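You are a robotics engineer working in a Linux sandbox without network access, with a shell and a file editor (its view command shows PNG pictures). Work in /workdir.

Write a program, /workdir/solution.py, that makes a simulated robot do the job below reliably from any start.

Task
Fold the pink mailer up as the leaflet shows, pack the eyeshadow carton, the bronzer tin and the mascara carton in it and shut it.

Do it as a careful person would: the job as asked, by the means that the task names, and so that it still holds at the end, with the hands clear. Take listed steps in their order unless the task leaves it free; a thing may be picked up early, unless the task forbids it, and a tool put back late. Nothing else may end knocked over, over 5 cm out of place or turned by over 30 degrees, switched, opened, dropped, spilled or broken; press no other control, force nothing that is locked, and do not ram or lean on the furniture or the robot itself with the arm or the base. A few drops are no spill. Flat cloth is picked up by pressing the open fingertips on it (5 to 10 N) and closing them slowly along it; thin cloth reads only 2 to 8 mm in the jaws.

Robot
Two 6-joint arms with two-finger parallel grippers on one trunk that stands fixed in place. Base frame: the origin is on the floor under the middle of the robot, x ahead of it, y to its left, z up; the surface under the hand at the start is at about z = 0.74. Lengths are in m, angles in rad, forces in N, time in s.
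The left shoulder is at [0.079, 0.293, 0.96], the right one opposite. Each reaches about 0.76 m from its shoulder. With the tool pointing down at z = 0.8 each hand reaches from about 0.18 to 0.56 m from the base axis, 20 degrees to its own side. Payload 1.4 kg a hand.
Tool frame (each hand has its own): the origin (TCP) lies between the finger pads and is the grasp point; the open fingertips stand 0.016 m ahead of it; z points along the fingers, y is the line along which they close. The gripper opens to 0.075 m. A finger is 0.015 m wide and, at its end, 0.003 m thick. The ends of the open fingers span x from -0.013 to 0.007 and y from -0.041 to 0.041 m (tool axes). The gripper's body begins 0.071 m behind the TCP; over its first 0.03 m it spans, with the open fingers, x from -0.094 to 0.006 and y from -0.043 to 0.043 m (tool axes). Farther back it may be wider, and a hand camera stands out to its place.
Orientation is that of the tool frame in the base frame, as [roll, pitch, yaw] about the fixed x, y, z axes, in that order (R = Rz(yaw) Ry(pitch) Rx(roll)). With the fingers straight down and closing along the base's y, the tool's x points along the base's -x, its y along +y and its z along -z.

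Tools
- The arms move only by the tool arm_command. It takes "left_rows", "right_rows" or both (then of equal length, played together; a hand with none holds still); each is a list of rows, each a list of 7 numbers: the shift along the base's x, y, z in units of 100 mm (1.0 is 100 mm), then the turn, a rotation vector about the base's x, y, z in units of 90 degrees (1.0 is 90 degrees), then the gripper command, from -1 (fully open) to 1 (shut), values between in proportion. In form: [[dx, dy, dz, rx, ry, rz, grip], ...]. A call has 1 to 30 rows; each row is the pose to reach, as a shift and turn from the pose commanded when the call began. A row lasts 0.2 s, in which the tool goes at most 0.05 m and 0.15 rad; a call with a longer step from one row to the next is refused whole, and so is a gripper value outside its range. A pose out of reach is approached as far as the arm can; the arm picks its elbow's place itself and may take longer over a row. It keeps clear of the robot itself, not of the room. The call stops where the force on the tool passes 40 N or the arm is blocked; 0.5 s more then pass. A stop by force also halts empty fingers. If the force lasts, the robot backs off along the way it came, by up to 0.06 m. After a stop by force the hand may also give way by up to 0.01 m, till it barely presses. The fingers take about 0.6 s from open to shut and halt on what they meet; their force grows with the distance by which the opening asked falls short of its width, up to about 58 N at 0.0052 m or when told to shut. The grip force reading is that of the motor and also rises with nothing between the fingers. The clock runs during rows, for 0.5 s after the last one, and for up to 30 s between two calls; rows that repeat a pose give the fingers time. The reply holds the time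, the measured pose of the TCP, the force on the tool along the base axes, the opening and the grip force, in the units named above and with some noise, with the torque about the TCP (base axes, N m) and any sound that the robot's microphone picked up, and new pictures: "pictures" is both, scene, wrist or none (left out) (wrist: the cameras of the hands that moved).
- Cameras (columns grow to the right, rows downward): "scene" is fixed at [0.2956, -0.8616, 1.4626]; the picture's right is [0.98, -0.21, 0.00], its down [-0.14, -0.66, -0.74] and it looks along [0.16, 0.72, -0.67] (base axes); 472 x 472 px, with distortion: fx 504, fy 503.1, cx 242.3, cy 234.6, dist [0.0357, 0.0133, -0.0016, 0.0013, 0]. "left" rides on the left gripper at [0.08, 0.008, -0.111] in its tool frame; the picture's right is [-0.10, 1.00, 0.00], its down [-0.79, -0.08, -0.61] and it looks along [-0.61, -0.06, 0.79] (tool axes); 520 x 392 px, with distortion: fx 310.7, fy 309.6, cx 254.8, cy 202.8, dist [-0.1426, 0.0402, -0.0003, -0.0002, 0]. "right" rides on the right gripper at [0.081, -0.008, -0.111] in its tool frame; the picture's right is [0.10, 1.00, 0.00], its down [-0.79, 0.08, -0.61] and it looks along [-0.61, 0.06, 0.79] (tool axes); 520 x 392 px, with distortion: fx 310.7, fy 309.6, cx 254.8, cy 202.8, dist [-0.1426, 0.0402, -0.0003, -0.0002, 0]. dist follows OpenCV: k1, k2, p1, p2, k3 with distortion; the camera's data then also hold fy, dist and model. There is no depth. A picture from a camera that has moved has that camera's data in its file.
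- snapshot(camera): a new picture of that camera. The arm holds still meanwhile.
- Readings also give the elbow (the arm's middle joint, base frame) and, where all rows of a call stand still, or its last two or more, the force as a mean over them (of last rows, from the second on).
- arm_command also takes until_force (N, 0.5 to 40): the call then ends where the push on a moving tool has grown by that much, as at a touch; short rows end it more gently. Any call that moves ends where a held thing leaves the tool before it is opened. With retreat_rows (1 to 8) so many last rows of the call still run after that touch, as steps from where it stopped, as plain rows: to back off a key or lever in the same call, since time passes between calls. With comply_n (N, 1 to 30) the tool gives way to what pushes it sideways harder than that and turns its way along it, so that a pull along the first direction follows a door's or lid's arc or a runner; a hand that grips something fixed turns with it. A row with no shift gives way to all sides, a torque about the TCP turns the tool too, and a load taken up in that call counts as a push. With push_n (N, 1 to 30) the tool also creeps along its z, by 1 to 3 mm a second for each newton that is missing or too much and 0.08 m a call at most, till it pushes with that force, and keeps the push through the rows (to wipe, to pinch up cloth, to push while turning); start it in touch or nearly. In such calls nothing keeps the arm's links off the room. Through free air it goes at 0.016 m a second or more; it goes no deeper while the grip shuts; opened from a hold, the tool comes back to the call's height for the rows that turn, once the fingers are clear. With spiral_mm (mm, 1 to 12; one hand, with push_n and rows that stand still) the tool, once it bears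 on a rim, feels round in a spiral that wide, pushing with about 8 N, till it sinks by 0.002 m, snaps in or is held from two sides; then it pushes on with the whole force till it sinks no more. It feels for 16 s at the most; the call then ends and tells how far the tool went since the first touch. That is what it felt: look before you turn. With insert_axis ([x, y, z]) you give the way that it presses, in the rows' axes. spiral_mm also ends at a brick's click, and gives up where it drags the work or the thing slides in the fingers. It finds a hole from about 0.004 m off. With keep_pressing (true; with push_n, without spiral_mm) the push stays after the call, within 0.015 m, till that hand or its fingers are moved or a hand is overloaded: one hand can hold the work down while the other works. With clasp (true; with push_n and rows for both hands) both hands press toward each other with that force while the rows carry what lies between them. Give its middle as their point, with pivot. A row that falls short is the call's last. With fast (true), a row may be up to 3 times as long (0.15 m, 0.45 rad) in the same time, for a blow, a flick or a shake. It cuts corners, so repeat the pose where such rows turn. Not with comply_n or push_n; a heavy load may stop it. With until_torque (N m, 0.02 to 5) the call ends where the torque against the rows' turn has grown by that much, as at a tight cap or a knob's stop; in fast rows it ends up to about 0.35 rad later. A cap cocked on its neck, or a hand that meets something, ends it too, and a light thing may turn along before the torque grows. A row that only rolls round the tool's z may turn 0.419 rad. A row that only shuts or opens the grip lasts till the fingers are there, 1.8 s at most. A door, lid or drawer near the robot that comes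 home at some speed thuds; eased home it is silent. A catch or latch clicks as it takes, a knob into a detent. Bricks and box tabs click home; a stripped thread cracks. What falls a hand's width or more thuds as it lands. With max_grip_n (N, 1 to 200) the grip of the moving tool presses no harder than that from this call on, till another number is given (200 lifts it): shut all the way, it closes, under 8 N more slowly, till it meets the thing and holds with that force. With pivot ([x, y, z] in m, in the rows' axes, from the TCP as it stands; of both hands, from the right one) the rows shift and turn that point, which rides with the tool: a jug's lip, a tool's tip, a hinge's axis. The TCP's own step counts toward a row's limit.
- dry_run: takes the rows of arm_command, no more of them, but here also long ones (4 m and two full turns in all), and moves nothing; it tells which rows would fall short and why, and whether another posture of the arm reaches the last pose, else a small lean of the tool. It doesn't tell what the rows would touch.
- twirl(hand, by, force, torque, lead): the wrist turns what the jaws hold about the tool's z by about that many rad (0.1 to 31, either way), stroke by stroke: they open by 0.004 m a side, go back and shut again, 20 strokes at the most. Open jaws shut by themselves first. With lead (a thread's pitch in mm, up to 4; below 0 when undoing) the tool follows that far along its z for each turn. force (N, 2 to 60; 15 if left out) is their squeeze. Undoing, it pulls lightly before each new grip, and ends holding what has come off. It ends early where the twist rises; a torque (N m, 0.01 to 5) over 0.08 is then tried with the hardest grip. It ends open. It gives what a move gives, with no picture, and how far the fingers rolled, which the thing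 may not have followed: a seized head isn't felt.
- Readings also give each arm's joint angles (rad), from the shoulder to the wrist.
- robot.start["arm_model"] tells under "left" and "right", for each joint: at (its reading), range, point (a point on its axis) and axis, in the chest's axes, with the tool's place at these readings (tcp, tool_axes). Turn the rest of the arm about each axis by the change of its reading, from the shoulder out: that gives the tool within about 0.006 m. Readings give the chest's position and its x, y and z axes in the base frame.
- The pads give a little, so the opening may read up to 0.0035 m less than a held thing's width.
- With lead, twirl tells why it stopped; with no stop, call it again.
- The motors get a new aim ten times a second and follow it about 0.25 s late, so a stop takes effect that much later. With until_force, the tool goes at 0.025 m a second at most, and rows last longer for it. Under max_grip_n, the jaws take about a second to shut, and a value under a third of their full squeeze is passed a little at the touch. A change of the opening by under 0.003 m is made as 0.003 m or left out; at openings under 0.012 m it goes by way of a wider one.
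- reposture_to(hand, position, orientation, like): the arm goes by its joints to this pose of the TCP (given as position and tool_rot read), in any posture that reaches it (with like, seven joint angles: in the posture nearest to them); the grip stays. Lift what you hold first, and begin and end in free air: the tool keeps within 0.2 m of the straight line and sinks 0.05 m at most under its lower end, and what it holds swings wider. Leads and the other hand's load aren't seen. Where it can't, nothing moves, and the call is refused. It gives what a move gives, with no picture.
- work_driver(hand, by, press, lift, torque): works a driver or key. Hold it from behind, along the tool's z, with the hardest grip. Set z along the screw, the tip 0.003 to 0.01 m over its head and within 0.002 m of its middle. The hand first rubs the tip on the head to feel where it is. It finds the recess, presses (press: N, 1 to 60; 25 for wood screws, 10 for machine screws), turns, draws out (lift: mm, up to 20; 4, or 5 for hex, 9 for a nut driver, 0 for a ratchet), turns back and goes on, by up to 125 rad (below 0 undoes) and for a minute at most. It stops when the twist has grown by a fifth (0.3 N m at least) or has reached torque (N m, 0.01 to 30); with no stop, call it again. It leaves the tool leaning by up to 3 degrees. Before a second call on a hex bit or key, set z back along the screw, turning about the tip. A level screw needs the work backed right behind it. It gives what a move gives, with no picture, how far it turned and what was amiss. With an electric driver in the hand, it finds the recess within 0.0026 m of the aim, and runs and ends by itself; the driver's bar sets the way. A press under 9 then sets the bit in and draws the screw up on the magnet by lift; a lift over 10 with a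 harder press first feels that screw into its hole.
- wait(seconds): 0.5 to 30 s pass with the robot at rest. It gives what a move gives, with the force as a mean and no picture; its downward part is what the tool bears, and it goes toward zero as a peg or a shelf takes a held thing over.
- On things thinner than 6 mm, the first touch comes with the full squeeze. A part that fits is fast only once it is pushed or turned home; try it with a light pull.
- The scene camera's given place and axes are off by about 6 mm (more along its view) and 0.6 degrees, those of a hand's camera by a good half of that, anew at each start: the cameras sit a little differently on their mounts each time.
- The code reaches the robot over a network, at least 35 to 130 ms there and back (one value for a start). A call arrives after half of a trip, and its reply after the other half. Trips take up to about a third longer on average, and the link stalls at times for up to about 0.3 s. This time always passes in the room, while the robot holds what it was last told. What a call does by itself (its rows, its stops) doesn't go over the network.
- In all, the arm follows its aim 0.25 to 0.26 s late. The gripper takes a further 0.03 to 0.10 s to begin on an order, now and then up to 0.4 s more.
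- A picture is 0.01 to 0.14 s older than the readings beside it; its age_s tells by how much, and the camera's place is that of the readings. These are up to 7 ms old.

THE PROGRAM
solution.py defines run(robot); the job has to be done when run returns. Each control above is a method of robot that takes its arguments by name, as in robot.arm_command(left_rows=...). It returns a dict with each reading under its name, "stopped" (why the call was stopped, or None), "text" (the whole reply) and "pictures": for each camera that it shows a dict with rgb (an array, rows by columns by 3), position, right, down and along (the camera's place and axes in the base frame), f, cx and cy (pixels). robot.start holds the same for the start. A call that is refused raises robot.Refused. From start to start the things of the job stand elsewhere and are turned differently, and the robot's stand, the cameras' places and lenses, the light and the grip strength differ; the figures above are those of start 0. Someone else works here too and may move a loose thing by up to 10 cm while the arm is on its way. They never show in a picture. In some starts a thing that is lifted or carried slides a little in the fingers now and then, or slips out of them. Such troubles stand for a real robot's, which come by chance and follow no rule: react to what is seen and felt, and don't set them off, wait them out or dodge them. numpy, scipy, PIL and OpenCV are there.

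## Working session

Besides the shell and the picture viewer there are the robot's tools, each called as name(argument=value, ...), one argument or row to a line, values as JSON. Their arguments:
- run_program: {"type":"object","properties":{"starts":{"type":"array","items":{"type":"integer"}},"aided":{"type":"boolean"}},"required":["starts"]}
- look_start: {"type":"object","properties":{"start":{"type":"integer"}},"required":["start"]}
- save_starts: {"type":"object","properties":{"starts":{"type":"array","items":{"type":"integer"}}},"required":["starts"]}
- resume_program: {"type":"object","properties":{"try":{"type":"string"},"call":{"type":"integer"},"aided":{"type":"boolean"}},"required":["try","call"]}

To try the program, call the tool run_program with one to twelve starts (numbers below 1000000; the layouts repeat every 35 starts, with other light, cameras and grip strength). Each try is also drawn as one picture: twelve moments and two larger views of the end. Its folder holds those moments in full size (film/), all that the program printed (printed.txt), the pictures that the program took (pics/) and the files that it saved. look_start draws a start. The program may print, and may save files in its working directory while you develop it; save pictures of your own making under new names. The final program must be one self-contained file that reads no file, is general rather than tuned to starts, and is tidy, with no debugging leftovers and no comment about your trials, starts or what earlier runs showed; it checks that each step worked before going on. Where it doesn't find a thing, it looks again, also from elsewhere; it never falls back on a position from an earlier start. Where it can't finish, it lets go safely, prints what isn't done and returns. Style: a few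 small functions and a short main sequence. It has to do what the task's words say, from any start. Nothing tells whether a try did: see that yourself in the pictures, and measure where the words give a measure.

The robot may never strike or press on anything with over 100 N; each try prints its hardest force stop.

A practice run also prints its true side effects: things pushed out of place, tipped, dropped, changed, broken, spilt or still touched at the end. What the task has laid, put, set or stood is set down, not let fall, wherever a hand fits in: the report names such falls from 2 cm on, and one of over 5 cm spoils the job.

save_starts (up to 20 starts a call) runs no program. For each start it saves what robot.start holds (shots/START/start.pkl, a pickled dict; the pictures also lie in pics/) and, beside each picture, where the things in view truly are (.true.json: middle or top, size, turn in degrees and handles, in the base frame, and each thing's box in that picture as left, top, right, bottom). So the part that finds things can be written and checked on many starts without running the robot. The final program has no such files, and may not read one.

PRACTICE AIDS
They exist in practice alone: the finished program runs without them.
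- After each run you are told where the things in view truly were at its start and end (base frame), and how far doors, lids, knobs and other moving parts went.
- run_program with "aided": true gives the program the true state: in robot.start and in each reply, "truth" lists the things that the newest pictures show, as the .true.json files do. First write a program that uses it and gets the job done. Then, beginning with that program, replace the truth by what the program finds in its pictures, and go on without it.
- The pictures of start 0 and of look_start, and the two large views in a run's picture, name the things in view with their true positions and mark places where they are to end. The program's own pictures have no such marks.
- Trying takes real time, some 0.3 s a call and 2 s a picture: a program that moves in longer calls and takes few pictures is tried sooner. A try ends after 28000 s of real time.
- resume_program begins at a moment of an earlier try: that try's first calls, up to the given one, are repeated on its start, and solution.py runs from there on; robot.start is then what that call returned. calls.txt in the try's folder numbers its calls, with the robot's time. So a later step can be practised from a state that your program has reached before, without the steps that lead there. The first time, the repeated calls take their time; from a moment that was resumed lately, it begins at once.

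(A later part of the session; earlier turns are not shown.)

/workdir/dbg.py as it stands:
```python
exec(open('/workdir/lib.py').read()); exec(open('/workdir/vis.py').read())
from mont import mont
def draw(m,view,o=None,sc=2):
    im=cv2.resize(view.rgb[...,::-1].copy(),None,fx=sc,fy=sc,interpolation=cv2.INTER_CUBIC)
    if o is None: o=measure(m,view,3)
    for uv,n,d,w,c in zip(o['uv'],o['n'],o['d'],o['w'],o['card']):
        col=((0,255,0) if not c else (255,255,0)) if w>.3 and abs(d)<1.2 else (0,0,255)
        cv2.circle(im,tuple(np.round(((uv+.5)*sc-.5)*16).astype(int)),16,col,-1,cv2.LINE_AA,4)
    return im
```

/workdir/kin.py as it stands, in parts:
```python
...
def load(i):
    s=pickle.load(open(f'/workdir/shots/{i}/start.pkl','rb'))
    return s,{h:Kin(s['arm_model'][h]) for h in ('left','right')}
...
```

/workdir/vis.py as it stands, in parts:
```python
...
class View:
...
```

View /workdir/tmp/a.png

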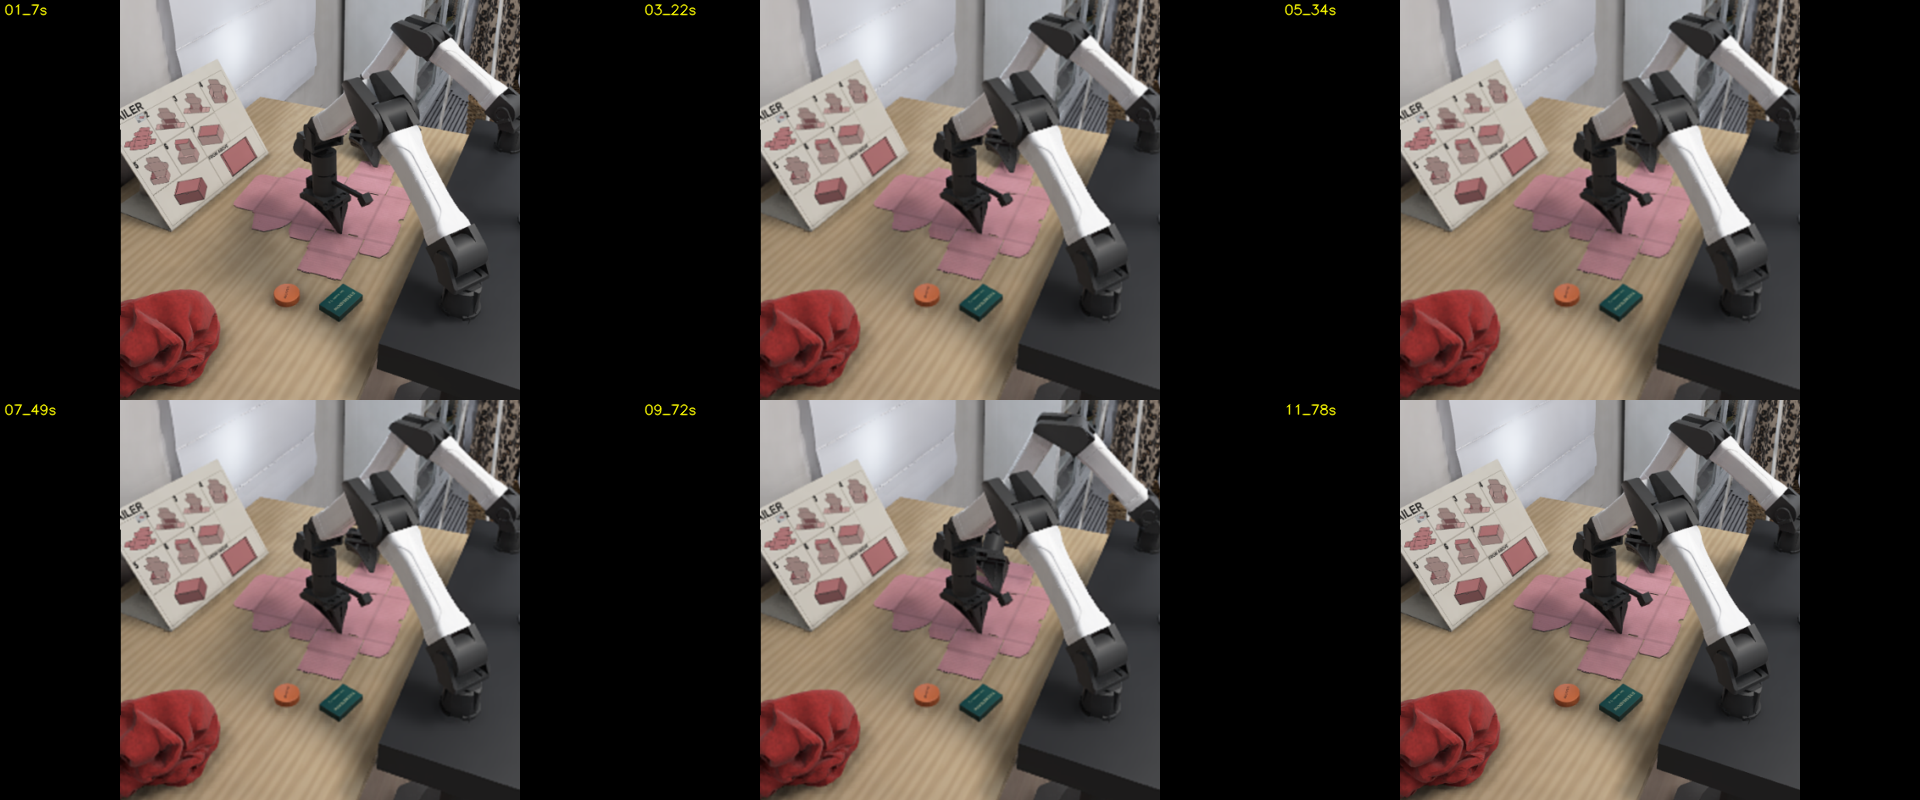

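```bash
mkdir -p /workdir/src && cd /workdir && cat > src/10_arm.py <<'EOF'
"""Folds the pink mailer, packs the three cosmetics in it and shuts it."""
import copy

import cv2
import numpy as np
from scipy.optimize import least_squares
from scipy.spatial.transform import Rotation

TABLE = 0.74
UP = np.array([0.0, 0.0, 1.0])
OPEN, SHUT = 0.075, 0.0
TIP = np.array([-0.003, 0.0, 0.016])  # the middle of the fingers' ends, in the tool frame


class Trouble(Exception):
    """A step has not worked."""


def turn(vector):
    return cv2.Rodrigues(np.asarray(vector, float))[0]


def turn_of(R):
    return Rotation.from_matrix(R).as_rotvec()


def yawed(degrees):
    return turn(UP * np.radians(degrees))


def unit(vector):
    return np.asarray(vector, float) / np.linalg.norm(vector)


def sin(degrees):
    return np.sin(np.radians(degrees))


def cos(degrees):
    return np.cos(np.radians(degrees))


def facing(fingers, camera):
    """The tool's axes, from where its fingers point and to which side its camera stands."""
    z = unit(fingers)
    y = unit(np.cross(z, camera))
    return np.array([np.cross(y, z), y, z]).T


# ------------------------------------------------------------------------------ the arms

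class Arm:
    """One arm. Its poses are the true ones of the fingertips; `error` tells how the readings differ from them."""

    FRICTION = np.array([0.0045, 0.013, 0.009, 0.0065, 0.0075, 0.0055])  # how far each joint trails its aim
    BACKLASH = np.radians([0.18, 0.05, 0, 0, 0.05, 0])
    DROOP = np.radians([0, 0.05, 0.05, 0.5, 0.6, 0])  # for each N m
    PLAY = np.radians([0, 0, 0, 0.14, 0.1, 0])
    # joint offsets, shift and turn of the shoulder, shift and turn of the camera on its mount
    ERROR_SIZE = np.repeat([0.02, 0.05, 0.008, 0.012, 0.004, 0.008], 3)

    def __init__(self, name, start):
        model, joints = start['arm_model'][name], [0, 1, 3, 4, 5, 6]
        chest = np.array(start['chest position'])
        self.name, self.side = name, 1 if name == 'right' else -1
        self.zero, self.range = np.array(model['at'])[joints], np.array(model['range'])[joints]
        self.points = np.array(model['point'])[joints] + chest
        self.axes = np.array([unit(model['axis'][k]) for k in joints])
        self.tcp = np.array(model['tcp']) + chest
        self.tool = turn(turn_of(np.array(model['tool_axes']).T))
        self.error = np.zeros(18)
        self.q = self.zero
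        self.opening = start[name + '_width']
        self.read(start)
        self.forget_aim()
        view = View(start['pictures'][name])
        p, R = self.chain(self.q)[:2]
        self.mount = (R.T @ (view.C - p), R.T @ view.R)

    def read(self, reply):
        self.reading = (np.array(reply[self.name + '_position']),
                        Rotation.from_euler('xyz', reply[self.name + '_tool_rot']).as_matrix())
        seed = np.delete(reply[self.name + '_joint angles'], 2)
        self.q = self.solve(*self.reading, seed, exact=True)[0]
        self.width = reply[self.name + '_width']

    def forget_aim(self):
        self.aim, self.lead, self.commanded = self.q, np.zeros(6), self.reading

    def chain(self, q):
        """The TCP's pose as the robot reckons it, with a point on each joint's axis, and the axes."""
        R, t, points, axes = np.eye(3), np.zeros(3), [], []
        for point, axis, angle in zip(self.points, self.axes, q - self.zero):
            points.append(R @ point + t)
            axes.append(R @ axis)
            joint = turn(axis * angle)
            t, R = t + R @ (point - joint @ point), R @ joint
        return R @ self.tcp + t, R @ self.tool, np.array(points), np.array(axes)

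    def sag(self, q, lead):
        """What the joints turn, unread, under the arm's weight and in their backlash."""
        p, R, P, axes = self.chain(q)
        centres = np.array([(P[1] + P[2]) / 2, (P[2] + P[3]) / 2, P[3], P[4], p + R @ [-0.04, 0, -0.11]])
        borne = (np.arange(6)[:, None] <= [1, 2, 2, 3, 5]) * np.array([1.2, 0.9, 0.4, 0.4, 0.8])
        lever = borne @ centres - borne.sum(1)[:, None] * P
        torque = 9.81 * (axes[:, 1] * lever[:, 0] - axes[:, 0] * lever[:, 1])
        return self.DROOP * torque + self.PLAY * np.tanh(20 * torque) - self.BACKLASH * lead / self.FRICTION

    def true_chain(self, q, error):
        p, R, points, axes = self.chain(q + error[:6])
        tilt, shoulder = turn(error[9:12]), self.points[0]
        return shoulder + tilt @ (p + R @ TIP - shoulder) + error[6:9], tilt @ R, points, axes

    def pose(self, q=None):
        """The fingertips' pose now, or at these joint angles."""
        q = self.q if q is None else q
        return self.true_chain(q + self.sag(q, self.lead), self.error)[:2]

    def lens(self, error):
        """The camera's place and axes, from the fingertips."""
        return self.mount[0] - TIP + error[12:15], turn(error[15:18]) @ self.mount[1]

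    def camera(self, q, error):
        p, R = self.true_chain(q, error)[:2]
        place, axes = self.lens(error)
        return p + R @ place, R @ axes

    def solve(self, p, R, q, exact=False):
        """Joint angles near q for a pose of the fingertips (exact: for a reading of the TCP), and the miss."""
        for _ in range(40):
            at, now, points, axes = self.chain(q) if exact else self.true_chain(q + self.sag(q, self.lead), self.error)
            miss = np.r_[p - at, 0.2 * turn_of(R @ now.T)]
            if np.abs(miss).max() < 5e-5:
                break
            J = np.vstack([np.cross(axes, at - points).T, 0.2 * axes.T])
            step = J.T @ np.linalg.solve(J @ J.T + 1e-5 * np.eye(6), miss)
            margin = -0.1 if exact else 0.03
            q = np.clip(q + step * min(1, 0.4 / np.abs(step).max()), self.range[:, 0] + margin, self.range[:, 1] - margin)
        return q, np.linalg.norm(miss)

    def row_to(self, q):
        """The TCP pose to command so that the joints, for all their friction, come to q."""
        self.lead = np.clip(self.lead + 8 * (q - self.aim), -self.FRICTION, self.FRICTION)
        self.aim = q
        return self.chain(q + self.lead)[:2]


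class Rig:
    """Both arms, moved along lists of (place, axes, opening) of their fingertips."""

    def __init__(self, robot):
        self.robot = robot
        self.left, self.right = Arm('left', robot.start), Arm('right', robot.start)
        self.arms = (self.left, self.right)
        self.reply = robot.start

    def other(self, arm):
        return self.left if arm is self.right else self.right

    def leg(self, arm, p, R, step, by_joints):
        """Joint angles along a straight way to a pose, as a function of the share gone, and the rows it needs."""
        q0, (p0, R0) = arm.aim, arm.pose(arm.aim)
        twist = turn_of(R @ R0.T)
        if by_joints:
            q1 = arm.solve(p, R, q0)[0]
            return lambda f: q0 + f * (q1 - q0), max(np.abs(q1 - q0) @ [0.45, 0.45, 0.4, 0.25, 0.2, 0.2], 1e-3) / 0.045
        rows = max(np.linalg.norm(p - p0) / step, np.linalg.norm(twist) / min(0.1, 8 * step))
        return lambda f: arm.solve(p0 + f * (p - p0), turn(f * twist) @ R0, arm.aim)[0], rows

    def move(self, paths, step=0.02, by_joints=False, rest=0, pictures='none', **options):
        """Plays the arms' paths together. A stop raises Trouble."""
        rows = {arm: [] for arm in paths}
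        for k in range(max(map(len, paths.values()))):
            goals = {arm: path[min(k, len(path) - 1)] for arm, path in paths.items()}
            legs = {arm: self.leg(arm, p, R, step, by_joints) for arm, (p, R, _) in goals.items()}
            count = max(int(np.ceil(n)) for _, n in legs.values()) or 1
            for arm, (way, _) in legs.items():
                arm.opening = goals[arm][2]
                rows[arm] += [(*arm.row_to(way(i / count)), arm.opening) for i in range(1, count + 1)]
        rows = {arm: each + each[-1:] * rest for arm, each in rows.items()}
        total = max(map(len, rows.values()))
        for first in range(0, total, 30):
            self.play({arm: each[first:first + 30] for arm, each in rows.items()},
                      pictures=pictures if first + 30 >= total else 'none', **options)
        return self.reply

    def play(self, rows, **options):
        for arm, each in rows.items():
            p0, R0 = arm.commanded
            options[arm.name + '_rows'] = [np.r_[(p - p0) * 10, turn_of(R @ R0.T) * 2 / np.pi, 1 - 2 * w / OPEN].tolist()
                                           for p, R, w in each]
            arm.commanded = each[-1][:2]
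        try:
            self.take(self.robot.arm_command(**options))
            fault = self.reply['stopped'] or next((s for s in self.reply['text'].split('\n') if 'reach' in s), None)
        except self.robot.Refused as refusal:
            fault = str(refusal)
        if fault:
            for arm in rows:
                arm.forget_aim()
            raise Trouble(fault)

    def take(self, reply):
        self.reply = reply
        for arm in self.arms:
            arm.read(reply)

    def view(self, arm):
        """What the arm's camera sees, from where it truly is."""
        picture = self.reply.get('pictures', {}).get(arm.name) or self.robot.snapshot(camera=arm.name)['pictures'][arm.name]
        view = View(picture)
        view.joints = arm.q + arm.sag(arm.q, arm.lead)
        view.C, view.R = arm.camera(view.joints, arm.error)
        view.pivot = view.C - 0.08 * view.R[:, 2]
        return view
EOF
python3 - <<'EOF'
import json
print(open('/workdir/runs/009_start19/printed.txt').read()[-600:])
print(open('/workdir/runs/010_start19/pics/000_scene.json').read())
import pickle
S=pickle.load(open('/workdir/shots/0/start.pkl','rb')); print(S['text'][:1500])
EOF
grep -n "snapshot" -A3 runs/009_start19/solution.py | head; cat cal2.py | head -30
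```

```text
 t0 
75 r [106.  -1.  52.] e[ 0. -1. -2.] 0.379,-0.035,0.741 y-87 t0 
released 0.379,-0.035,0.741 y-87 t0 
90 r [93. -1. 53.] e[ 1. -1. -2.] 0.379,-0.035,0.741 y-87 t0 
released 0.379,-0.035,0.741 y-87 t0 
105 r [78.  0. 54.] e[0. 0. 1.] 0.379,-0.035,0.741 y-87 t0 
released 0.379,-0.035,0.741 y-87 t0 
120 r [65.  0. 48.] e[1. 0. 0.] 0.379,-0.035,0.741 y-87 t0 
released 0.379,-0.035,0.741 y-87 t0 
135 r [53. -1. 39.] e[ 0. -1. -0.] 0.379,-0.035,0.741 y-87 t0 
released 0.379,-0.035,0.741 y-87 t0 
150 r [44. -1. 27.] e[-0. -1. -1.] 0.379,-0.035,0.741 y-87 t0 
released 0.379,-0.035,0.741 y-87 t0 

{"position": [0.0108, 1.0092, 1.558], "right": [-0.9239, -0.3827, 0.0], "down": [-0.2236, 0.5399, -0.8115], "along": [0.3106, -0.7497, -0.5843], "f": 637.0, "cx": 242.3, "cy": 234.6, "fy": 635.9, "dist": [0.0357, 0.0133, -0.0016, 0.0013, 0], "model": "radial", "age_s": 0.071}
time: 0.0
left_position: [0.3538, 0.1706, 0.954]
left_tool_rot: [-3.131, -0.002, 3.138]
left_force: [-0.3, 0.4, -1.0]
left_wrist_torque: [-0.02, -0.01, -0.04]
left_width: 0.075
left_grasp_force: 0.1
left_joint angles: [0.361, 0.346, 0.0, 1.522, 1.274, 1.56, 0.358]
left_elbow: [0.162, 0.2608, 1.208]
right_position: [0.309, -0.1251, 0.9919]
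right_tool_rot: [3.131, 0.002, -3.138]
right_force: [-0.7, -0.4, 0.2]
right_wrist_torque: [0.03, -0.01, 0.0]
right_width: 0.075
right_grasp_force: 0.0
right_joint angles: [0.534, 0.26, 0.0, 1.484, 1.391, 1.562, 0.531]
right_elbow: [0.135, -0.255, 1.215]
chest position: [-0.0001, -0.0, 0.96]
chest axes: [[1.0, -0.0002, 0.0], [0.0002, 1.0, 0.0], [0.0, 0.0, 1.0]]
131:    robot.snapshot(camera='right')
from dbg import *
res=pickle.load(open('tmp/cal.pkl','rb'))
s=3.2
X,Y=np.meshgrid(np.arange(-10,256,1/s),np.arange(312,-135,-1/s))
acc=np.zeros(X.shape+(3,));W=np.zeros(X.shape); D=[[] for _ in SAMPLES]
for f,(S,log,mp) in res.items():
    m=Mailer(*mp)
    for e in log:
        v=View(e['pic']); v.C,v.R=e['C'],e['R']
        dark=cv2.dilate(cv2.morphologyEx((v.lum<66).astype(np.uint8),cv2.MORPH_OPEN,np.ones((7,7))),np.ones((9,9))).astype(np.float32)
        for sg in (1,-1):
            P=m.c+np.stack([sg*X,Y,0*X+3],-1).reshape(-1,3)@m.R.T/1000
            uv=v.project(P).reshape(*X.shape,2); d=v.C-P; r=np.linalg.norm(d,axis=1)
            w=(v.inside(uv)*(sample(dark,uv)<.1))*((d[:,2]/r**3)**2).reshape(X.shape)
            acc+=sample(v.rgb[...,::-1].astype(np.float32),uv)*w[...,None]; W+=w
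im=(acc/np.maximum(W,1e-9)[...,None]).astype(np.uint8).copy()
def px(p): return tuple(np.round([(p[0]+10)*s*16,(312-p[1])*s*16]).astype(int))
for p in PANELS.values():
    for a in p['poly']: cv2.circle(im,px(a),24,(0,255,0),-1,cv2.LINE_AA,4)
for x in range(0,256,10):
    for y in range(-130,311,10): cv2.circle(im,px((x,y)),8 if (x%50 or y%50) else 30,(255,0,0),-1,cv2.LINE_AA,4)
cv2.imwrite('tmp/a.png',im)
# per-edge residuals in mm
import collections
acc=collections.defaultdict(list)
for f,(S,log,mp) in res.items():
    m=Mailer(*mp)
    for e in log:
        v=View(e['pic']); v.C,v.R=e['C'],e['R']; v.dark=62; o=measure(m,v,6); g=o['w']>.5
        Q=m.inv(v.on_plane(o['uv'][g]+o['n'][g]*o['d'][g,None],0.743)); P=m.inv(o['P'][g])
```

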